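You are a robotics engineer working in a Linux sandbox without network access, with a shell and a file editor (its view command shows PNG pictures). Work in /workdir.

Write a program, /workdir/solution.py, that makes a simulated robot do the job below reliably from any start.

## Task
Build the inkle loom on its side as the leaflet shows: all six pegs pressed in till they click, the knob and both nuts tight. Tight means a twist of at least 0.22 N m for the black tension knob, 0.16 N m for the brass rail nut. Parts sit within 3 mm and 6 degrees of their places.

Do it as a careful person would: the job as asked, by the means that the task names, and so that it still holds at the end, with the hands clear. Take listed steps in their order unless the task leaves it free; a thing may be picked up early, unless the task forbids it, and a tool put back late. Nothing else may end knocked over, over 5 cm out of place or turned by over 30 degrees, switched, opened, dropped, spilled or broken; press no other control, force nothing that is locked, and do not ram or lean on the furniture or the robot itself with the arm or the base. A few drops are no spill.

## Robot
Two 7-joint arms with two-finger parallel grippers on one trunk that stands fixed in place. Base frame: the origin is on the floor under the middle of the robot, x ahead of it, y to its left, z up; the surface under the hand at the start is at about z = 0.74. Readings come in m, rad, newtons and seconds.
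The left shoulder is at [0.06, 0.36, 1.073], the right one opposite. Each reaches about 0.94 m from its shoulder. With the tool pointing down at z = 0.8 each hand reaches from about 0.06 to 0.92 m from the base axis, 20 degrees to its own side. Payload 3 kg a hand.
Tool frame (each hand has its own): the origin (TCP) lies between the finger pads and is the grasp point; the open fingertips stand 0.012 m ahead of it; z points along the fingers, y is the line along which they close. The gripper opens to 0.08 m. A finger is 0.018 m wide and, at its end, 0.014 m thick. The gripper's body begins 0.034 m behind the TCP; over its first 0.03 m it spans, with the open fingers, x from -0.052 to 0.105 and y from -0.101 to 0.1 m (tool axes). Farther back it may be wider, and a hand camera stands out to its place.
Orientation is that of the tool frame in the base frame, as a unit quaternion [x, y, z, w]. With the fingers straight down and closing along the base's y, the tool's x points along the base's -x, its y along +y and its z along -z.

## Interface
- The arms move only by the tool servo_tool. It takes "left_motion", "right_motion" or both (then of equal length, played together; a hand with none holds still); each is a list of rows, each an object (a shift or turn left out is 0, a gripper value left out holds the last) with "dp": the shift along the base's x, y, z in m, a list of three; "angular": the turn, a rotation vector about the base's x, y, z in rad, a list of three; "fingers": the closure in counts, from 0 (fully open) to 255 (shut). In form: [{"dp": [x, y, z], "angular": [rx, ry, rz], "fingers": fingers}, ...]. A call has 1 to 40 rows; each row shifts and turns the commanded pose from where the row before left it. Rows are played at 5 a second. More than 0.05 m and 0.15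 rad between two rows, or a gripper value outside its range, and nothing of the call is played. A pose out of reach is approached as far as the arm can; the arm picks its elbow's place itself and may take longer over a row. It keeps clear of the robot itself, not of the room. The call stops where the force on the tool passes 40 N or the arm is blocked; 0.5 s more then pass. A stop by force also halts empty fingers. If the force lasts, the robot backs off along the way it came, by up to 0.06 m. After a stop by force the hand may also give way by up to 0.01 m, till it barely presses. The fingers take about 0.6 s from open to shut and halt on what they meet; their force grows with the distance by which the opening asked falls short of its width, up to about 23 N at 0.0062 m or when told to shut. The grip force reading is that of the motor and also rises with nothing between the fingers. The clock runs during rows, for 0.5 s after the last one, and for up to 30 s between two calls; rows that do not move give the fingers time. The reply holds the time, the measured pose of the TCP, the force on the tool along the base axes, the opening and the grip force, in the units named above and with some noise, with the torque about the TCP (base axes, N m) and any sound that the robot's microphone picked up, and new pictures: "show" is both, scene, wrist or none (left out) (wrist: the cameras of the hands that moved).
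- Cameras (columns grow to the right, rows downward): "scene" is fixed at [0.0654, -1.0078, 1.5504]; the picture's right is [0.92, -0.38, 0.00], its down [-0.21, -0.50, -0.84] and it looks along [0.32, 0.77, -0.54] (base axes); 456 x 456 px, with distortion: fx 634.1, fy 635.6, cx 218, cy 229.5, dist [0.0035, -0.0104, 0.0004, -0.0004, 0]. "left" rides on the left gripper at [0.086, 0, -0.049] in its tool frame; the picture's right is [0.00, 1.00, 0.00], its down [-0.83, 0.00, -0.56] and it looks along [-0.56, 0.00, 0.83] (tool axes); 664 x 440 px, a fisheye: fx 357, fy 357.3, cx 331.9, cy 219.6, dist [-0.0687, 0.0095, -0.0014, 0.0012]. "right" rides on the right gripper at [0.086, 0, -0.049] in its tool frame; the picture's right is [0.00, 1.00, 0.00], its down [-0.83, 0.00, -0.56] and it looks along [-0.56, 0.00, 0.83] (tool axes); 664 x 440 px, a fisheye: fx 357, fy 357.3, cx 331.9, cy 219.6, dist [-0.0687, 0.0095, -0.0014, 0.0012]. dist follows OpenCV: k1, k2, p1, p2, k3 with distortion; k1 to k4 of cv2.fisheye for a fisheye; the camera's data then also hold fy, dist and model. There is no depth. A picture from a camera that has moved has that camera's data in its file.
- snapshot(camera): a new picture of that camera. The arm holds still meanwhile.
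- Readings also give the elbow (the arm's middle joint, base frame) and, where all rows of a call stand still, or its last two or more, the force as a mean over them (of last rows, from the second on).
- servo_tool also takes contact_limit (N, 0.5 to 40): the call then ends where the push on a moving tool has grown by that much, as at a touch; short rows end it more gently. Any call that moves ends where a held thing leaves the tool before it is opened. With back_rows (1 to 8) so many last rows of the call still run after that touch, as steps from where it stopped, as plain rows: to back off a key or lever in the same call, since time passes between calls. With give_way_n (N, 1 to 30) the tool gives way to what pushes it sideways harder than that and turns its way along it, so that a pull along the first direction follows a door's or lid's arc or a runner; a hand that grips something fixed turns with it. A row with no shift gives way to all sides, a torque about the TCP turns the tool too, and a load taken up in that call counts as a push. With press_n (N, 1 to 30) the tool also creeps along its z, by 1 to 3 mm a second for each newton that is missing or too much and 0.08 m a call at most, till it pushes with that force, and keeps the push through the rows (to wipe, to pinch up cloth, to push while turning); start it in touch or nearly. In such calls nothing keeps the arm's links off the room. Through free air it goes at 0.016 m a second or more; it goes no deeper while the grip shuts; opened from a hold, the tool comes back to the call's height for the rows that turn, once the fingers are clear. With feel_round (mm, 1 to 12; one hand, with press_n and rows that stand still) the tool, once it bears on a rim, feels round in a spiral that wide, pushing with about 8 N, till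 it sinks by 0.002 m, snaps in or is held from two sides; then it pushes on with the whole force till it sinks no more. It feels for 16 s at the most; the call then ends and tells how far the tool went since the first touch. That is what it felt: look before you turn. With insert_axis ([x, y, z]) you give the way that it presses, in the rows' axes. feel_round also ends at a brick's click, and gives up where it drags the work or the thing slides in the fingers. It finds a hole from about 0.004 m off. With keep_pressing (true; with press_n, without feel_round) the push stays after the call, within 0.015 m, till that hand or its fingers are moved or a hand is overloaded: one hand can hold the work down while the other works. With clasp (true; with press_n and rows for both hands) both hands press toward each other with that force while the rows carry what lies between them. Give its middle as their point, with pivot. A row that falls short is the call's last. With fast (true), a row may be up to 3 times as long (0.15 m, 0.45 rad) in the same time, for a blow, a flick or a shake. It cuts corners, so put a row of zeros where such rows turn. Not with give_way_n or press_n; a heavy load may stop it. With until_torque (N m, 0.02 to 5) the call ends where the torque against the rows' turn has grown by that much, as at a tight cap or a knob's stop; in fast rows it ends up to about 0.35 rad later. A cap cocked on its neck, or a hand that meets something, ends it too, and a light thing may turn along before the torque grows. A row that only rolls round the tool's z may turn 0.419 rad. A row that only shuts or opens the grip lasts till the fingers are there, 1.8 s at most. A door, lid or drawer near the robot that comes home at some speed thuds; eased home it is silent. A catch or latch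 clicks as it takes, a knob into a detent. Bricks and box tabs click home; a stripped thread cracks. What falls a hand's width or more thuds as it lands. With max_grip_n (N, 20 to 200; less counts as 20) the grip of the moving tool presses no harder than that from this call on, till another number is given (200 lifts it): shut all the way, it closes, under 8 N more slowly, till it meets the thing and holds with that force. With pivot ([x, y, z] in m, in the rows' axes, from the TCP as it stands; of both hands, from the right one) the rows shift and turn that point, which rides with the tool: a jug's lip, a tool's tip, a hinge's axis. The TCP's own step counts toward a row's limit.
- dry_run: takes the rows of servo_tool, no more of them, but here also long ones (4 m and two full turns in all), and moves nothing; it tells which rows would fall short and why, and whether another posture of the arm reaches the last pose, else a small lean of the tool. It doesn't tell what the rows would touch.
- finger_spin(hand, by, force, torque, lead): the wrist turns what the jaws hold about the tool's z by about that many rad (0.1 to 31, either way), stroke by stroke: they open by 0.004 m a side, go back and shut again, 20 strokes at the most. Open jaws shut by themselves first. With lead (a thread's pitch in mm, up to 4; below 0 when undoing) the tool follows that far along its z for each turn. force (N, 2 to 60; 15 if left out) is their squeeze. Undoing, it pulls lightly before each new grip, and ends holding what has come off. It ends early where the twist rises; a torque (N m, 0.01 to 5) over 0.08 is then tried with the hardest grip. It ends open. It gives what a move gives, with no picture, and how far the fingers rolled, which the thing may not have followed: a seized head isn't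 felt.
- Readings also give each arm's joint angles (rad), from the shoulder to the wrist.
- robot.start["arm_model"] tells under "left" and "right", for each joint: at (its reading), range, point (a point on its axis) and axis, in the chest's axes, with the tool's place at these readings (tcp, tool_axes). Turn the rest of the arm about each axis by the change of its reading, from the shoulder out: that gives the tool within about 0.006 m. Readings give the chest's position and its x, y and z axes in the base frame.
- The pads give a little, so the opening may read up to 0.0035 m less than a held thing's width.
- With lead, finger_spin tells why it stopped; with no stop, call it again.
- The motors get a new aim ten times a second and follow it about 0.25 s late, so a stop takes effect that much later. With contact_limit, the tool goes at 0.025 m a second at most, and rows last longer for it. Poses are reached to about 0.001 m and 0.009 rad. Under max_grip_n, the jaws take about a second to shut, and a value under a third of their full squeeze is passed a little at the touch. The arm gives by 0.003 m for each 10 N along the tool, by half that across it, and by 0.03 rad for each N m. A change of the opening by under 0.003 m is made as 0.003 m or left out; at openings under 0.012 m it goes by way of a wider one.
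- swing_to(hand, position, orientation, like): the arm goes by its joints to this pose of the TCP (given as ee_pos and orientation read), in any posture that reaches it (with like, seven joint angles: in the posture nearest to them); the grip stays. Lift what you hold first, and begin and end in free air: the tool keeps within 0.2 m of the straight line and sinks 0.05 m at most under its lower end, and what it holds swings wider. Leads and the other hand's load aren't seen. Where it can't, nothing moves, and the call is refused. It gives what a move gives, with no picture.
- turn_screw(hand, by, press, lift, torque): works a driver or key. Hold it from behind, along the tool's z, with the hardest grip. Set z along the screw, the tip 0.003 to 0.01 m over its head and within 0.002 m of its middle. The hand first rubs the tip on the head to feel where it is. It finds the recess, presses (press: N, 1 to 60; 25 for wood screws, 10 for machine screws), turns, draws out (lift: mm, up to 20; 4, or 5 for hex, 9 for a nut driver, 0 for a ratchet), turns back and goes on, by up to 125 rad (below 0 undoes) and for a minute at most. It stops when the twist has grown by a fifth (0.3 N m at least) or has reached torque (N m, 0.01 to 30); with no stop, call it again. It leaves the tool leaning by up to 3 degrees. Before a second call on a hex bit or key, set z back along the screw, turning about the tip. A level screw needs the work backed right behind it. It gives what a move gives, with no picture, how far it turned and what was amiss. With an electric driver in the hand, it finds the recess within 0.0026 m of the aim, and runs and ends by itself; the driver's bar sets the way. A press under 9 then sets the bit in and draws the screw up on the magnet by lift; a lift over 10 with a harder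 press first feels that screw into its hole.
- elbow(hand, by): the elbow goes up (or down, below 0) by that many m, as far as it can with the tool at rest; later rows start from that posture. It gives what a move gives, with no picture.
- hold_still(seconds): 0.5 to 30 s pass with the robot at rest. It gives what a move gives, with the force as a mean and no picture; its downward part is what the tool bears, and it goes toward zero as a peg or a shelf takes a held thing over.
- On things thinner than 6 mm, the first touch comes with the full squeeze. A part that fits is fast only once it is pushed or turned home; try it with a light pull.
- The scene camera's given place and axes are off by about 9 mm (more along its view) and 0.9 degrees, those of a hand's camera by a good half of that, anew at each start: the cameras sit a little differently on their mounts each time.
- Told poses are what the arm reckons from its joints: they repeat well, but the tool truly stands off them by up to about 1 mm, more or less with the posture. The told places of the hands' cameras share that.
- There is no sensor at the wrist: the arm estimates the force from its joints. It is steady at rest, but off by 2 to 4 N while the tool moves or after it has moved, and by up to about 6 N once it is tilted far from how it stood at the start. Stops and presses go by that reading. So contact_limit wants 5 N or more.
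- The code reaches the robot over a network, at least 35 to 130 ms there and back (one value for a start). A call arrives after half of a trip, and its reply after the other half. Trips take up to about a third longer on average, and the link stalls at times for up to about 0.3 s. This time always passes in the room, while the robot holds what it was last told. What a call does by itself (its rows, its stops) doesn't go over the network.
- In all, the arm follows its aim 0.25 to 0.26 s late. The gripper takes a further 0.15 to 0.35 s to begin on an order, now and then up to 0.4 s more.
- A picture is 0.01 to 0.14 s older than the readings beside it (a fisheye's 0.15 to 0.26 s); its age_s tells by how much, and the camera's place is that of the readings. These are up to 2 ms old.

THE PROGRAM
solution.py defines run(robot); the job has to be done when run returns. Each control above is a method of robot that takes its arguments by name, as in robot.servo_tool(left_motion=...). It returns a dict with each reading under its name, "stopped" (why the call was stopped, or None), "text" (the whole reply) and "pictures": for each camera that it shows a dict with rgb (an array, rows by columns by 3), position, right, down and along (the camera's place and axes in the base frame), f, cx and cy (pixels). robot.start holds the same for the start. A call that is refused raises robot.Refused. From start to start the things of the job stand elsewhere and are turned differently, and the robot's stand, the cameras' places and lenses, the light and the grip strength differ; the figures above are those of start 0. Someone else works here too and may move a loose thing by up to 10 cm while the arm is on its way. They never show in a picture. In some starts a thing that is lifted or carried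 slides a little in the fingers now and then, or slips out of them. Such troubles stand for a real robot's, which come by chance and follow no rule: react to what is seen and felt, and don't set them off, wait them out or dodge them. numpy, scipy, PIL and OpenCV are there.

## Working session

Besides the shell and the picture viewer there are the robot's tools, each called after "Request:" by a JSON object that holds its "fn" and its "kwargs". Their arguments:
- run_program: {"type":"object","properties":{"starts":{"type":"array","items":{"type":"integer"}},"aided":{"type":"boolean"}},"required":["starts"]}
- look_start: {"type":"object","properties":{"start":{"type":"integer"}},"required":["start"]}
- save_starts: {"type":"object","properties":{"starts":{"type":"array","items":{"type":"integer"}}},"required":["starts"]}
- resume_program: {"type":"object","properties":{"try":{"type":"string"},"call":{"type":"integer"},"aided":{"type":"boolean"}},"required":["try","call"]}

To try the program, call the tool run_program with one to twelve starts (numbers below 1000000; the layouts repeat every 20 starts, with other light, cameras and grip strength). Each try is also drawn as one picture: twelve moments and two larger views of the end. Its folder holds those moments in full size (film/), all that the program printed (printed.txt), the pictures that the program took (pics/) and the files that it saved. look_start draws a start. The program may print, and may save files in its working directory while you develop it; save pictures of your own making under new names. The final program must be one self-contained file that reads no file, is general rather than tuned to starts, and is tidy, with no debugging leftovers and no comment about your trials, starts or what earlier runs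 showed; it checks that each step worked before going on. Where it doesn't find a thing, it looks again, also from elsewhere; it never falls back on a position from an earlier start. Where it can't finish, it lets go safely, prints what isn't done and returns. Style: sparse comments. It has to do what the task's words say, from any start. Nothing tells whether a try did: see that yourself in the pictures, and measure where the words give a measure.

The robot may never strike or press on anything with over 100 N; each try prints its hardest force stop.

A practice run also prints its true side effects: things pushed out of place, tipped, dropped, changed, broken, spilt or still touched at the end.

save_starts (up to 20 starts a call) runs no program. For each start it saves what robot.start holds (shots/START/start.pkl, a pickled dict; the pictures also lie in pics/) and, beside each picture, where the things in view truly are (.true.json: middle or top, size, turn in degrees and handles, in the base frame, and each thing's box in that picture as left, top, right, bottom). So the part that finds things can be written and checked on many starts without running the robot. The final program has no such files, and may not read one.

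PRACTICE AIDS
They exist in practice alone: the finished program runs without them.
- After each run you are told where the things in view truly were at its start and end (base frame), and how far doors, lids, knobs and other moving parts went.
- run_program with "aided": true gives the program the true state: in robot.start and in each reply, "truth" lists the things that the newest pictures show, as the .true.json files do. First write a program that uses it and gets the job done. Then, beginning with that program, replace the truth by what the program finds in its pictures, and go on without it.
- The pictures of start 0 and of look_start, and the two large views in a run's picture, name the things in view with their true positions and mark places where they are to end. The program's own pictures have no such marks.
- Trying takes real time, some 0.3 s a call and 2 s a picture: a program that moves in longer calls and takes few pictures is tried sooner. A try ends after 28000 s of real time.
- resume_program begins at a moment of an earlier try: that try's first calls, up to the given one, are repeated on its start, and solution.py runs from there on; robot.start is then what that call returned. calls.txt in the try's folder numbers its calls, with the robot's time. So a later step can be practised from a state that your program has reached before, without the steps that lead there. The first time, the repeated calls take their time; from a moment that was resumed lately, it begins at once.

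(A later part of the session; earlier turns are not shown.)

```bash
cd /workdir; ls runs | tail -15; grep -n -E "DRY|swing|Refused|refus" runs/040_start179/log.txt | tail -40; cat runs/040_start179/printed.txt | tail -40
```

```text
039_start165
039_start166
039_start171
040_start141
040_start172
040_start173
040_start174
040_start175
040_start176
040_start177
040_start178
040_start179
040_start182
040_start187
040_start188
253:   swing [#507 p50 t594]
329:   swing [#661 p71 t950]
434:    swing [#849 p98 t1585]
461:    DRY left hand would fall short: row 13 (row 13: the arm would meet the other arm; short by 0.002 m and 0.052 rad; no clear posture reaches the last pose from here; it does with the tool turned by [-0.454,
462:   swing [#947 p111 t1731]
476:    DRY left hand would fall short: row 10, 11, 12, 13 (row 10: the arm would meet the other arm; short by 0.003 m and 0.122 rad; no clear posture reaches the last pose from here; it does with the tool turned
477:   swing [#990 p116 t1802]
492:    DRY left hand would fall short: row 7, 8, 9, 10, 11, 12, 13, 14 (row 7: the arm would meet the other arm; short by 0.003 m and 0.122 rad; no clear posture reaches the last pose from here; it does with the
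493:   swing [#1032 p121 t1872]
509:    DRY left hand would fall short: row 5, 6, 7, 8, 9 (row 5: the arm would meet the other arm; short by 0.002 m and 0.07 rad; no clear posture reaches the last pose from here; it does with the tool turned by
510:   swing [#1073 p126 t1940]
513:  swing [#1079 p126 t1952]
526:    DRY left hand would fall short: row 13 (row 13: the arm would meet the other arm; short by 0.003 m and 0.122 rad; no clear posture reaches the last pose from here; it does with the tool turned by [-0.209,
527:   swing [#1118 p131 t2013]
541:    DRY left hand would fall short: row 7, 8, 9, 10, 11, 12 (row 7: the arm would meet the other arm; short by 0.002 m and 0.052 rad; no clear posture reaches the last pose from here; it does with the tool tu
542:   swing [#1160 p136 t2084]
557:    DRY left hand would fall short: row 6, 7, 8, 9, 10, 11, 12 (row 6: the arm would meet the other arm; short by 0.001 m and 0.052 rad; no clear posture reaches the last pose from here; it does with the tool
558:   swing [#1201 p141 t2153]
573:    DRY left hand would fall short: row 5, 6, 7, 8, 9, 10, 11 (row 5: the arm would meet the other arm; short by 0.002 m and 0.07 rad; no clear posture reaches the last pose from here; it does with the tool t
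574:   swing [#1242 p146 t2222]
590:    DRY left hand would fall short: row 6, 7, 8, 9, 10 (row 6: the arm would meet the other arm; short by 0.003 m and 0.122 rad; no clear posture reaches the last pose from here; it does with the tool turned 
591:   swing [#1282 p151 t2288]
Trying again, as the nut slipped out of the fingers.
Trying again, as it found no way there; nothing moved.
Trying again, as it found no way there; nothing moved.
Trying again, as it found no way there; nothing moved.
Trying again, as it found no way there; nothing moved.
Trying again, as it found no way there; nothing moved.
Trying again, as it found no way there; nothing moved.
Trying again, as it found no way there; nothing moved.
Trying again, as it found no way there; nothing moved.
Giving up, as it found no way there; nothing moved. Not done: nut.
```

```bash
cd /workdir; cat src/4_arm.py src/5_cell.py
```

```text
# ---------------------------------------------------------------- arms

class Chain:
    """Kinematics of one arm, for many postures at once."""

    def __init__(self, model, chest):
        self.rest = np.array(model["at"])
        self.low, self.high = np.array(model["range"]).T
        self.points = apply(chest, model["point"])
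        self.axes = unit(np.array(model["axis"]) @ chest[:3, :3].T)
        self.tool = chest @ pose(model["tcp"], rot(rotvec(np.array(model["tool_axes"]).T)))
        self.shoulder = self.points[0]

    def forward(self, q):
        T, axes, points = np.tile(np.eye(4), (len(q), 1, 1)), [], []
        for axis, point, turn in zip(self.axes, self.points, (q - self.rest).T):
            axes.append(T[:, :3, :3] @ axis)
            points.append(T[:, :3, :3] @ point + T[:, :3, 3])
            step = np.tile(np.eye(4), (len(q), 1, 1))
            step[:, :3, :3] = rot(turn[:, None] * axis)
            step[:, :3, 3] = point - step[:, :3, :3] @ point
            T = T @ step
        return T @ self.tool, np.stack(axes, 1), np.stack(points, 1)

    def solve(self, goals, seed=None):
        """Joint angles with the elbow up, and how far (rad) they stay from any limit."""
        goals = np.array(goals)
        q = np.tile([0.0, 0.1, 0.0, 2.0, 0.0, 1.0, 0.0] if seed is None else seed, (len(goals), 1))
        if seed is None:
            wrist = goals[:, :3, 3] - 0.2 * goals[:, :3, 2] - self.shoulder
            q[:, 0] = heading(wrist.T) * np.sign(self.axes[0, 2])
            T, axes, _ = self.forward(q)
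            swing = np.einsum("nji,nj->ni", T[:, :3, :3], goals[:, :3, 1])
            middle = (self.low[6] + self.high[6]) / 2
            roll = np.arctan2(-swing[:, 0], swing[:, 1]) * np.sign((axes[:, 6] * T[:, :3, 2]).sum(1))
            q[:, 6] = middle + wrap(roll - middle)
        for k in range(24):
            T, axes, points = self.forward(q)
            miss = np.hstack([goals[:, :3, 3] - T[:, :3, 3],
                              0.3 * rotvec(goals[:, :3, :3] @ T[:, :3, :3].transpose(0, 2, 1))])
            J = np.concatenate([np.cross(axes, T[:, None, :3, 3] - points), 0.3 * axes], 2)
            pull = -0.3 * q * [0, 0, 1, 0, 0, 0, 0] * (k < 16)
            rest = miss - np.einsum("nji,nj->ni", J, pull)
            step = pull + (J @ np.linalg.solve(J.transpose(0, 2, 1) @ J + 1e-4 * np.eye(6), rest[..., None]))[..., 0]
            q = np.clip(q + step / np.maximum(1, abs(step).max(1) / 0.4)[:, None], self.low, self.high)
        room = np.minimum(np.minimum(q - self.low, self.high - q).min(1), q[:, 3] - 0.6)
        return q, np.where(length(miss) < 0.001, room, -1.0)

    def forearm(self, q):
        """The middles of balls that cover the wrist and the forearm, which bulges toward the other arm."""
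        _, axes, points = self.forward(q)
        wrist, back = points[:, 5], unit(points[:, 3] - points[:, 5])
        bulge = -0.07 * np.sign(self.shoulder[1]) * axes[:, 5]
        return np.array([wrist, wrist + 0.2 * back, *[wrist + bulge + way * back for way in (0, 0.07, 0.14)]])


class Arm:
    def __init__(self, robot, side, readings):
        self.robot, self.side, self.readings = robot, side, readings
        chest = pose(readings["chest position"], np.array(readings["chest axes"]).T)
        self.chain = Chain(readings["arm_model"][side], chest)
        self.lens = Lens()
        self.load, self.shut, self.clicks = None, False, 0
        self.aim, self.snags = self.T, []

    def read(self, name):
        return np.array(self.readings[f"{self.side}_{name}"], float)

    @property
    def T(self):
        return pose(self.read("ee_pos"), Rotation.from_quat(self.read("orientation")).as_matrix())

    @property
    def opening(self):
        return float(self.read("width"))

    @property
    def gripping(self):
        return self.shut and self.opening > 0.005

    @property
    def push(self):
        return self.read("wrist_force")[2]

    def call(self, control, **arguments):
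        reply = getattr(self.robot, control)(**arguments)
        self.readings.update(reply)
        self.clicks += "snap" in reply["text"]
        if self.load and (self.opening < 0.008 or "left the tool" in (reply["stopped"] or "")):
            part, self.load = self.load, None
            part.put(pose([*part.position[:2], BOARD_Z]))
            raise Trouble(f"the {part.shape.name} slipped out of the fingers")
        return reply

    def play(self, rows, may_stop=False, **options):
        for first in range(0, len(rows), 40):
            reply = self.call("servo_tool", **{self.side + "_motion": rows[first:first + 40]}, **options)
            if reply["stopped"] and not may_stop:
                self.snags.append(self.aim)
                raise Trouble(f"the {self.side} hand was stopped on its way")
            if reply["stopped"]:
                break
        return reply

    def snagged(self, T):
        """Whether it was stopped more than once on the way to much the same pose."""
        return sum(length((T - snag)[:2, 3]) < 0.04 and length(rotvec(T[:3, :3] @ snag[:3, :3].T)) < 0.2
                   for snag in self.snags) > 1

    def line(self, goal, step=0.035):
        """Poses along the straight way to the goal."""
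        shift, turn = goal[:3, 3] - self.T[:3, 3], rotvec(goal[:3, :3] @ self.T[:3, :3].T)
        count = int(max(length(shift) / step, length(turn) / 0.13)) + 1
        shares = np.arange(1, count + 1) / count
        return [pose(self.T[:3, 3] + share * shift, rot(share * turn) @ self.T[:3, :3]) for share in shares]

    def rows(self, poses):
        return [{"dp": (b[:3, 3] - a[:3, 3]).tolist(), "angular": rotvec(b[:3, :3] @ a[:3, :3].T).tolist()}
                for a, b in zip([self.T] + poses, poses)]

    def move(self, goal, step=0.035, **options):
        return self.play(self.rows(self.line(goal, step)), **options)

    def shift(self, by, step=0.035, **options):
        return self.move(shifted(self.T, by), step, **options)

    def creep(self, goal):
        """Moves slowly, and gives up at a touch."""
        self.move(goal, 0.005, contact_limit=10)

    def settle(self, goal, tip=np.zeros(3), slew=0.012):
        """Trims the pose until this point of the tool is where the goal has it."""
        for _ in range(6):
            miss = apply(goal, tip) - apply(self.T, tip)
            turn = rotvec(goal[:3, :3] @ self.T[:3, :3].T)
            if length(turn) > 0.012:
                self.move(goal)
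            elif length(miss[:2]) > 0.3 * MM or abs(miss[2]) > 0.8 * MM or abs(turn[2]) > slew:
                self.play([{"dp": (0.8 * miss).tolist(), "angular": [0, 0, 0.8 * turn[2]]}])
            else:
                return

    def lower(self, distance, step=0.002, up=Z):
        """Goes down until it has gone that far or bears on something; tells whether it does."""
        goal, left = self.T[:3, 3] @ up - distance, distance
        while True:
            stopped = self.shift(-left * up, step, may_stop=True, contact_limit=5)["stopped"]
            before, left = left, self.T[:3, 3] @ up - goal
            if not stopped:
                return left > 2 * MM
            if before - left < MM:
                return True

    def press(self, force):
        """Pushes down in steps until something clicks or the force is reached; tells how far it sank under load."""
        idle, clicks, start, loaded = self.push, self.clicks, self.T[:3, 3], []
        for _ in range(int(force / 2) + 6):
            self.shift([*0.5 * (start - self.T[:3, 3])[:2], -2 * MM])
            if self.push - idle > 5:
                loaded.append(self.T[2, 3])
            if self.clicks > clicks or self.push - idle > force:
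                break
        self.shift(Z * max(0, self.push - idle) / 2000)
        return max(loaded, default=start[2]) - self.T[2, 3]

    def open(self, width):
        self.shut = width == 0
        row = [{"fingers": int(np.clip(255 * (1 - width / 0.08), 0, 255))}]
        if self.play(row, may_stop=True)["stopped"]:
            self.shift(Z * MM)
            self.play(row)

    def rest(self, seconds=0.5):
        return self.call("hold_still", seconds=seconds)

    def swing(self, goal, joints):
        """Goes to the goal by its joints, in stages that are no lower than the goal."""
        postures = np.linspace(self.read("joint angles"), joints, 5)[1:]
        for T, like in zip([*self.chain.forward(postures[:-1])[0], goal], postures):
            self.call("swing_to", hand=self.side, position=raised(T, goal[2, 3])[:3, 3].tolist(),
                      orientation=Rotation.from_matrix(T[:3, :3]).as_quat().tolist(), like=like.tolist())

    def points(self):
        """Points on the hand and its load, in the tool's frame."""
        points = hand_skin(round(self.opening, 3))
        return np.vstack([*points, apply(self.load.local, skin(self.load.shape))] if self.load else points)


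# ---------------------------------------------------------------- moving and looking

WAY_DOWN = np.outer([0, 0.03, 0.06], Z)
MARGIN = 2 * MM


class Cell:
    """The two arms and what is known of the things before them."""

    def __init__(self, robot):
        self.robot, self.mishaps = robot, (Trouble, robot.Refused, ValueError, cv2.error)
        readings = dict(robot.start)
        self.arms = self.left, self.right = Arm(robot, "left", readings), Arm(robot, "right", readings)
        self.board = Thing(BOARD, pose([0.5, 0, BOARD_Z]))
        self.floor, self.rests = (Thing(shape, pose(), self.board) for shape in (FLOOR, RESTS))
        self.leaflet = Thing(LEAFLET_ROOM, pose([0.185, 0, -0.01], LEAFLET_LEAN), self.board)
        self.things = [self.floor, self.rests, self.leaflet]
        self.margin = MARGIN

    def nearest(self, point):
        return self.left if point[1] > 0.02 else self.right

    def others(self, *without):
        return [thing for thing in self.things if thing not in without]

    def obstacles(self, *without):
        return Scene(self.others(self.left.load, self.right.load, *without))

    def room(self, arm, poses):
        """How far the joints stay from their limits at each pose; negative where the arm can't go."""
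        joints, room = arm.chain.solve(poses)
        balls = arm.chain.forearm(joints)
        gaps = self.obstacles().distances(balls.reshape(-1, 3)).reshape(-1, len(poses)).min(0)
        return np.where((gaps < 0.07) | [arm.snagged(T) for T in poses], -1, room)

    def rate(self, arm, poses, openings, *without):
        """How much room the joints and the hand have at each pose; negative where it can't be used."""
        room = np.minimum(self.room(arm, poses), arm.chain.solve([raised(T, 0.98) for T in poses])[1])
        scene, beside = self.obstacles(*without), self.obstacles(*without).above(poses[0][2, 3] - 6 * MM)
        merit = np.full(len(poses), -1.0)
        for k in np.flatnonzero(room > 0.18):
            fingers, body = (apply(poses[k], points) for points in hand_skin(*openings))

            def spare(scene, up=0):
                return min(scene.clearance(fingers + up), scene.clearance(body + up) - 2 * MM) - self.margin

            if all(spare(scene, up) > 0 for up in WAY_DOWN):
                merit[k] = min(room[k], 0.7) + 40 * min(spare(beside), 15 * MM)
        return merit

    def park(self, arm):
        side = np.sign(arm.chain.shoulder[1])
        if abs(arm.T[1, 3]) < 0.6 or arm.T[2, 3] < 1:
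            self.cross(arm, pose([0.36, 0.64 * side, 1.03], hand_axes(0.7 * side)))

    def travel(self, arm, goal):
        self.park(self.right if arm is self.left else self.left)
        self.cross(arm, goal)

    def cross(self, arm, goal):
        """Goes up, across above everything, and down."""
        if not arm.load and arm.gripping:
            arm.open(arm.opening + 0.013)
        points, scene, arm.aim = arm.points(), self.obstacles(), goal
        joints, room = arm.chain.solve([goal])
        if room[0] < 0:
            raise Trouble("a place is out of reach")

        def turning(count):
            share = np.arange(count + 1)[:, None] / count
            return arm.chain.forward(arm.read("joint angles") * (1 - share) + joints * share)[0][:, :3, :3]

        turns = turning(40)
        level = SAFE_Z - (points @ turns[:, 2].T).min()
        speed = length(rotvec(turns[1:] @ turns[:-1].transpose(0, 2, 1))).max() * 40
        count = int(max(length(goal[:3, 3] - arm.T[:3, 3]) / 0.04, speed / 0.13)) + 1
        for level in level + np.arange(0, 0.13, 0.03):
            start, end = raised(arm.T, level), raised(goal, level)
            way = [pose(*pair) for pair in zip(np.linspace(start[:3, 3], end[:3, 3], count + 1), turning(count))][1:]
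            if all(scene.clearance(apply(T, points)) > 0.015 for T in way):
                break
        if start[2, 3] > arm.T[2, 3] + 2 * MM:
            arm.move(start, 0.025)
        sparse = arm.rows(way[::-1][::len(way) // 40 + 1][::-1])
        straight = "fall short" not in self.robot.dry_run(**{arm.side + "_motion": sparse})["text"]
        if straight:
            arm.play(arm.rows(way))
        # With the upper arm upright, the shoulder's joints may wind up against each other.
        if not straight or abs(arm.read("joint angles") - joints).max() > 1.3:
            arm.move(raised(arm.T, level + 0.05))
            arm.swing(raised(goal, level + 0.05), arm.chain.solve([raised(goal, level + 0.05)], joints[0])[0][0])
        slow = max(0, LOW_Z - apply(goal, points)[:, 2].min())
        arm.move(shifted(goal, Z * slow), 0.025)
        if slow:
            arm.creep(goal)

    def snap(self, arm):
        arm.rest(0.5)
        picture = self.robot.snapshot(camera=arm.side)["pictures"][arm.side]
        return View(picture, Thing(finger_shape(arm.opening), arm.T), arm.lens)

    def look(self, arm, target, distance, yaw=0.0, pitch=0.3):
        """A picture of the target from about the given direction; yaw counts from the arm's own heading."""
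        yaw += heading(target - arm.chain.shoulder)
        choices = sorted(product(np.arange(-6, 7) * 0.3, (0, -0.2, 0.2, -0.5), (0, 0.02, 0.05, 0.09, 0.14)),
                         key=lambda c: abs(c[0]) + 2 * abs(c[1]) + 10 * c[2])
        goals = []
        for turn, tip, back in choices:
            axes = hand_axes(yaw + turn, max(pitch + tip, -0.3))
            goals.append(pose(target - axes @ (GAZE * (distance + back) + CAMERA), axes))
        points, scene = arm.points(), self.obstacles()
        for goal, room in zip(goals, self.room(arm, goals)):
            hand = apply(goal, points)
            if room > 0.2 and hand[:, 2].min() > LOW_Z and scene.clearance(hand) > 0.02:
                self.travel(arm, goal)
                return self.snap(arm)
        raise Trouble("there is no place to look from")
```

```bash
cd /workdir; sed -n 425,515p runs/040_start179/log.txt | cut -c1-420
```

```text
  fit frame q0.50 moved [11.7 -1.   0.1] turn [-0.  -0.   4.1] err[-0.1  0.3  0.5] tilt 0.0/0 p97
 gauge nut (-160, 0) [#846 p98 t1580]
  fit frame q0.74 moved [-0.1 -0.3 -0.1] turn [-0.  -0.  -0.1] err[ 0.8 -0.2  0.2] tilt 0.0/0 p98
  fit_best nut q0.78 moved [ 17.5 158.6 102.2] turn [-1.2  0.3] err[ 0.7 -0.7 -0.1] tilt 1.3/0 p98
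  -> -1.322
screw_on nut (160, 0) [#846 p98 t1580]
 fetch nut (160, 0) [#846 p98 t1580]
  find nut [#846 p98 t1580]
   examine nut [#846 p98 t1580]
    swing [#849 p98 t1585]
    recognise nut q0.65 [ 416.1 -426.5  745. ] err[ 0.1 -0.5  0. ] tilt 180.0/180
    -> True
  pick nut right yaw2.36 pitch-0.55 lean2.59 local[6.  0.  9.8] m-0.41 [#868 p101 t1609]
   fit nut q0.60 moved [-0.2  0.4  0.2] turn [0. 0. 0.] err[-0.1 -0.1  0.2] tilt 180.0/180 p103
   q nut 0.72
   q nut 0.54
    #888 servo_tool right [ 415.7 -425.9  756.6] F [0.7, -2.4, 1.3] Tz -0.12 w 0.0226 
  lay right (160, 0) [#889 p103 t1636]
   set_down right [#889 p103 t1636]
     #892 servo_tool right [ 481.4 -378.1  935.1] F [-0.9, 0.2, 0.0] Tz -0.13 w 0.0 stopped in row 9 (right hand): the held thing left the tool heard: thud
    TROUBLE the nut slipped out of the fingers [#892 p103]
recover nut (160, 0) [#892 p103 t1652]
 find_plate frame [#892 p103 t1652]
  match frame [#897 p104 t1657]
   fit frame q0.62 moved [ 1.2  2.2 -0. ] turn [-0.  -0.  -0.3] err[ 1.7 -0.6 -0.5] tilt 0.0/0 p104
   -> True
screw_on nut (160, 0) [#899 p104 t1661]
 fetch nut (160, 0) [#899 p104 t1661]
  find nut [#899 p104 t1661]
   examine nut [#899 p104 t1661]
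    recognise nut q0.58 [ 332.8 -407.9  753.1] err[1.  0.8 0.4] tilt 57.6/57
    -> True
   examine nut [#916 p107 t1679]
    recognise nut q0.65 [ 332.6 -408.5  753.1] err[0.8 0.4 0.4] tilt 55.2/57
    -> True
  pick nut left yaw-0.45 pitch-0.20 lean0.76 local[ 2.3  0.  11.3] m-0.99 [#934 p110 t1708]
    DRY left hand would fall short: row 13 (row 13: the arm would meet the other arm; short by 0.002 m and 0.052 rad; no clear posture reaches the last pose from here; it does with the tool turned by [-0.454,
   swing [#947 p111 t1731]
recover nut (160, 0) [#950 p111 t1735]
 find_plate frame [#950 p111 t1735]
  posture left [ 0.1 -0.6 -0.9  2.5 -0.5  1.   0.3] off [ 0.9 -0.2 -0.9 -0.  -0.5  0.1  0.4] gap 0.498
  match frame [#958 p112 t1748]
   fit frame q0.64 moved [ 0.9 -0.7 -0. ] turn [-0.  -0.  -0.3] err[ 1.5 -0.5 -0.5] tilt 0.0/0 p112
   -> True
screw_on nut (160, 0) [#960 p112 t1751]
 fetch nut (160, 0) [#960 p112 t1751]
  find nut [#960 p112 t1751]
   examine nut [#960 p112 t1751]
    recognise nut q0.61 [ 332.5 -408.4  752.9] err[0.7 0.5 0.3] tilt 56.5/57
    -> True
  pick nut left yaw-0.45 pitch-0.20 lean0.79 local[ 2.3  0.  11.3] m-0.99 [#977 p115 t1778]
    DRY left hand would fall short: row 10, 11, 12, 13 (row 10: the arm would meet the other arm; short by 0.003 m and 0.122 rad; no clear posture reaches the last pose from here; it does with the tool turned
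   swing [#990 p116 t1802]
recover nut (160, 0) [#992 p116 t1804]
 find_plate frame [#992 p116 t1804]
  posture left [ 0.1 -0.5 -0.8  2.6 -0.4  1.   0.3] off [ 0.8 -0.1 -0.8 -0.  -0.4  0.1  0.3] gap 0.498
  posture right [-0.2  0.1  0.8  2.   0.2  1.5  0.6] off [-0.8  0.   0.8  0.  -0.1 -0.   0.1] gap 0.418
  match frame [#1000 p117 t1818]
   fit frame q0.65 moved [ 1.1 -0.6 -0. ] turn [-0.  -0.  -0.3] err[ 1.6 -0.4 -0.5] tilt 0.0/0 p117
   -> True
screw_on nut (160, 0) [#1002 p117 t1820]
 fetch nut (160, 0) [#1002 p117 t1820]
  find nut [#1002 p117 t1820]
   examine nut [#1002 p117 t1820]
    recognise nut q0.61 [ 332.5 -408.6  753.1] err[0.8 0.3 0.5] tilt 56.1/57
    -> True
  pick nut left yaw-0.44 pitch-0.40 lean0.58 local[ 4.5  0.  10.6] m-0.80 [#1019 p120 t1847]
    DRY left hand would fall short: row 7, 8, 9, 10, 11, 12, 13, 14 (row 7: the arm would meet the other arm; short by 0.003 m and 0.122 rad; no clear posture reaches the last pose from here; it does with the
   swing [#1032 p121 t1872]
recover nut (160, 0) [#1033 p121 t1873]
 find_plate frame [#1033 p121 t1873]
  posture left [-0.1 -0.5 -0.6  2.6 -0.3  1.   0.2] off [ 0.7 -0.1 -0.6 -0.  -0.3  0.   0.3] gap 0.498
  posture right [-0.5  0.2  1.2  2.   0.1  1.5  0.7] off [-1.1  0.1  1.2  0.  -0.1 -0.   0.1] gap 0.415
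  match frame [#1041 p122 t1886]
   fit frame q0.64 moved [ 1.2 -0.4 -0. ] turn [-0.  -0.  -0.3] err[ 1.8 -0.2 -0.5] tilt 0.0/0 p122
   -> True
screw_on nut (160, 0) [#1043 p122 t1889]
 fetch nut (160, 0) [#1043 p122 t1889]
  find nut [#1043 p122 t1889]
   examine nut [#1043 p122 t1889]
    posture right [-0.9 -0.1  0.8  2.7  0.1  1.1 -0.1] off [-0.7 -0.   0.8 -0.   0.1  0.  -0.1] gap 0.292
    recognise nut q0.63 [ 332.4 -408.5  753.2] err[0.6 0.4 0.5] tilt 55.8/57
    -> True
  pick nut left yaw-0.45 pitch-0.55 lean0.42 local[6.  0.  9.8] m-0.80 [#1060 p125 t1916]
    DRY left hand would fall short: row 5, 6, 7, 8, 9 (row 5: the arm would meet the other arm; short by 0.002 m and 0.07 rad; no clear posture reaches the last pose from here; it does with the tool turned by
   swing [#1073 p126 t1940]
recover nut (160, 0) [#1073 p126 t1940]
 find_plate frame [#1073 p126 t1940]
  swing [#1079 p126 t1952]
  match frame [#1086 p127 t1960]
   fit frame q0.63 moved [ 1.2  2.1 -0. ] turn [-0.  -0.  -0.3] err[ 1.8 -0.6 -0.5] tilt 0.0/0 p127
```

```bash
cd /workdir; cat src/6_bench.py
```

```text
# ---------------------------------------------------------------- keeping track of the kit

SEEN, WIDE = 0.3, (12, 8, 5, 3, 2)
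PLATES = {BOARD: (BOARD_Z, range(-12, 13, 2), 0.3), FRAME: (FRAME_Z, range(0, 360, 4), 0.3),
          HOLDER: (0.768, range(0, 180, 3), 0.47), RAIL: (0.764, range(0, 180, 3), 0.6)}


class Bench(Cell):
    """Finds the parts and follows where they are."""

    def __init__(self, robot):
        super().__init__(robot)
        self.frame, self.holder, self.rail = (Thing(shape, pose()) for shape in (FRAME, HOLDER, RAIL))
        self.small = self.washer, self.sleeve, self.knob, *self.nuts = [
            Thing(shape, pose()) for shape in (WASHER, SLEEVE, KNOB, NUT, NUT)]
        self.pegs = self.socketed()
        self.things += [self.frame, self.holder, self.rail, *self.small, *self.pegs]

    def socketed(self):
        """A peg for each socket of the holder, beginning on the side of the frame."""
        pegs = [Thing(PEG, pose(np.array([*at, 79]) * MM), self.holder) for at in SOCKETS]
        return sorted(pegs, key=lambda peg: length(peg.position - self.right.chain.shoulder))

    def within(self, points, far=0.2):
        """Whether the points lie where this kit is laid out."""
        x, y = np.moveaxis(apply(inverse(self.board.T), points)[..., :2], -1, 0)
        return (-0.22 < x) & (x < far) & (-0.6 < y) & (y < 0.53)

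    def overview(self, arm, spot):
        return self.look(arm, spot, 0.4, -heading(spot - arm.chain.shoulder), 0.5)

    def scans(self, near):
        """Pictures from above, from one place after another, beginning near the given point."""
        spots = [apply(self.board.T, [x, y, 0]) for y in (0, -0.33, 0.33) for x in (0.03, -0.08)]
        for spot in sorted(spots, key=lambda spot: length(spot - near)):
            yield self.overview(self.nearest(spot), spot)

    def survey(self):
        views = []
        for view in self.scans(self.board.position):
            views.append(view)
            if self.match(self.board, views) and self.match(self.frame, views):
                break
        else:
            raise Trouble("the frame on its board is not in sight")
        for arm, y in ((self.right, -0.33), (self.left, 0.33)):
            views.append(self.overview(arm, apply(self.board.T, [0.03, y, 0])))
            self.calibrate(arm)
        for plate in (self.board, self.holder, self.rail):
            self.match(plate, views)
        self.find_leaflet(views)
        for part in self.small:
            places = [(place, score - length(place - view.T[:3, 3]))
                      for view in views for place, score in self.candidates(part, view)]
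            if places:
                part.put(pose(max(places, key=lambda pair: pair[1])[0]))
        self.count_pegs()

    def find_leaflet(self, views):
        """Narrows the room that is left for the leaflet to where it stands, if that is clearly seen."""
        turns = [rot(Z * yaw) @ LEAFLET_LEAN for yaw in np.arange(-0.39, 0.4, 0.03)]
        feet = product(np.arange(0.18, 0.3, 0.006), np.arange(-0.16, 0.17, 0.01), [-0.01])
        poses = [pose(foot, turn) for foot, turn in product(feet, turns)]
        T, contrast = find_sheet(views, self.board.T @ poses)
        if contrast > 0.07:
            self.leaflet.put(T).shape = LEAFLET

    def calibrate(self, arm):
        """Learns how the hand's camera is mounted, from views of the frame."""
        for _ in range(3):
            middle = apply(self.frame.T, [0.02, 0.07, 0])
            views = [self.look(arm, middle, *way) for way in
                     ((0.26, -1.7, 0.1), (0.22, -0.9, 0.6), (0.3, 0, -0.1), (0.22, 0.7, 0.6), (0.25, 1.5, 0.1))]
            arm.lens.error = np.zeros(6)
            fit(self.frame, views, [], (20, 20, 0.3, 0, 0, 6), (20, *WIDE), lens=True)
            if min(quality(self.frame, view, []) for view in views) > SEEN:
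                return
            arm.lens.error = np.zeros(6)
            self.find_plate(self.frame)
        raise Trouble("the camera could not be checked on the frame")

    def match(self, plate, views):
        """Finds a flat thing in the pictures; tells whether it is there."""
        z, yaws, least = PLATES[plate.shape]
        hidden, allowed = [self.holder] if plate is self.rail else [], None if plate is self.board else self.within
        T, score = find_flat(plate.shape, views, z, np.radians(yaws), hidden, allowed)
        before, enough = plate.T, SEEN if views[0].lens.error.any() else SEEN / 2
        found = score > least and fit(plate.put(T), views, self.others(plate), (15, 15, 0.3, 0, 0, 4), WIDE) > enough
        if not found:
            plate.put(before)
        return found

    def find_plate(self, plate):
        if not any(self.match(plate, [view]) for view in self.scans(plate.position)):
            raise Trouble(f"the {plate.shape.name} is not in sight")

    def level(self, point):
        """The height of what lies flat under the point."""
        scene, start = Scene([self.floor, self.rests, self.frame, self.holder, self.rail]), point + 0.04 * Z
        return start[2] - scene.keep(~scene.round).cast(start, -Z[None])[0][0]

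    def sunk(self, part):
        """How deep the part would lie in the surface under its middle."""
        return self.level(part.position) - part.bottom

    def raise_out(self, part):
        return part.put(shifted(part.T, Z * self.sunk(part) * (0 < self.sunk(part) < 0.004)), part.parent)

    def candidates(self, part, view):
        """Where the picture has something that may be this part, and how likely it is."""
        known = alike(part.shape, self.others(part)) + [self.leaflet]
        middle, found = 0.025 if part is self.sleeve else 0.008, []
        for place, score in blobs(view, part.shape, known, FRAME_Z + middle):
            high, low = (view.on_level(view.project(place), z + middle) for z in (RAIL_Z, BOARD_Z))
            if self.level(high) > RAIL_Z - 0.005:
                found.append((high, 0.5 * score))
            on_plate = self.level(place) > FRAME_Z - 0.005
            place = place if on_plate else low
            if self.within(place, 0.33):
                unusual = on_plate or apply(inverse(self.board.T), place)[0] < -BOARD.solids[0].half[0]
                found.append((place, score * (0.5 if unusual else 1)))
        return found

    def examine(self, part, turn=0.0):
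        """Looks at a loose round part and its neighbours from two sides and from above; tells whether it is there."""
        target, arm = part.position, self.nearest(part.position)
        views = [self.look(arm, target, 0.2, turn + yaw, pitch) for yaw, pitch in ((-0.9, -0.2), (0, 0.5), (0.9, -0.2))]
        found = []
        for thing in [part] + [thing for thing in self.small if thing.parent is None and thing is not part]:
            places = [(min(length(place - thing.position), 0.05) - 0.02 * score, place) for view in views
                      for place, score in self.candidates(thing, view) if length(place - target) < 0.14]
            guesses = [place for _, place in sorted(places, key=lambda pair: pair[0])]
            for guess in [*guesses[:4], target] if thing is part else guesses[:1]:
                seen, score = recognise(thing.shape, views, guess, self.others(thing))
                resting = Scene(self.others(thing)).clearance(apply(seen.T, skin(seen.shape))) < 0.008
                if score > SEEN and resting and self.sunk(seen) < 0.012:
                    found.append(self.raise_out(thing.put(seen.T)))
                    break
        return part in found

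    def find(self, part):
        """Brings the pose of a loose part up to date, searching for it if need be."""
        if part is self.rail:
            return self.find_rail()
        before = part.position
        if self.within(before, 0.33) and self.examine(part):
            if length(part.position - before) < 0.04 or self.examine(part):
                return
        for view, turn in zip(self.scans(before), cycle((0.7, 0, -0.7))):
            places = sorted(self.candidates(part, view), key=lambda pair: -pair[1])[:10]
            seen = [recognise(part.shape, [view], place, self.others(part)) for place, _ in places]
            seen.sort(key=lambda pair: -pair[1])
            if any(self.examine(part.put(thing.T), turn) for thing, score in seen[:2] if score > SEEN / 3):
                return
        part.put(pose())
        raise Trouble(f"the {part.shape.name} is not in sight")

    def count_pegs(self):
        """Sees which sockets of the holder have a peg, and searches for the pegs that are missing."""
        self.find_plate(self.holder)
        middle, full = self.holder.position + 0.04 * Z, self.socketed()
        views = [self.look(self.nearest(middle), middle, 0.24, yaw, 0.1) for yaw in (-0.9, 0.9)]
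        waiting = [peg for peg in self.pegs if peg.parent in (None, self.holder)]
        lost = [peg.T for peg in waiting if peg.parent is None]
        others = self.others(*waiting)
        fit(self.holder, views, self.others(self.holder, *waiting) + full, (4, 4, 0.5, 0, 0, 2))
        standing = [peg for peg in full if fit(peg, views, others, (1.5, 1.5, 1, 1, 1, 0), (4, 2)) > SEEN]
        for peg, seen in zip(waiting[::-1], standing[::-1]):
            peg.put(seen.T, self.holder)
        for peg in waiting[::-1][len(standing):]:
            self.find(peg.put(lost.pop() if lost else self.holder.T))

    def find_rail(self):
        for _ in range(2):
            rail, arm = self.rail, self.nearest(self.rail.position)
            if self.within(rail.position):
                ahead = wrap(2 * heading(rail.T[:3, 1])) / 2 - heading(rail.position - arm.chain.shoulder)
                views = [self.look(arm, rail.position, 0.25, *way) for way in ((ahead, 0.6), (ahead - 1, 0.2))]
                self.match(rail, views)
                starts = [rail.T @ pose(axes=rot(X * roll)) for roll in (0, -0.4, 0.4)]
                if fit_best(rail, starts, views, self.others(rail), (10, 10, 10, 20, 20, 20), WIDE) > 0.5:
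                    return
            self.find_plate(rail)
        raise Trouble("the rail is not clearly seen")

    def sight(self, plate, view, *guesses):
        """Follows the frame or the holder in a close picture."""
        before, trials = plate.T, []
        for T in (before, *guesses):
            trials.append((fit(plate.put(T), [view], self.others(plate), (4, 4, 0.5, 0, 0, 2), (12, 7, 4, 2)), plate.T))
        score, T = max(trials, key=lambda trial: trial[0])
        plate.put(T if score > 0.45 else before)
        if score <= 0.45:
            raise Trouble(f"the {plate.shape.name} is not where it was")
```

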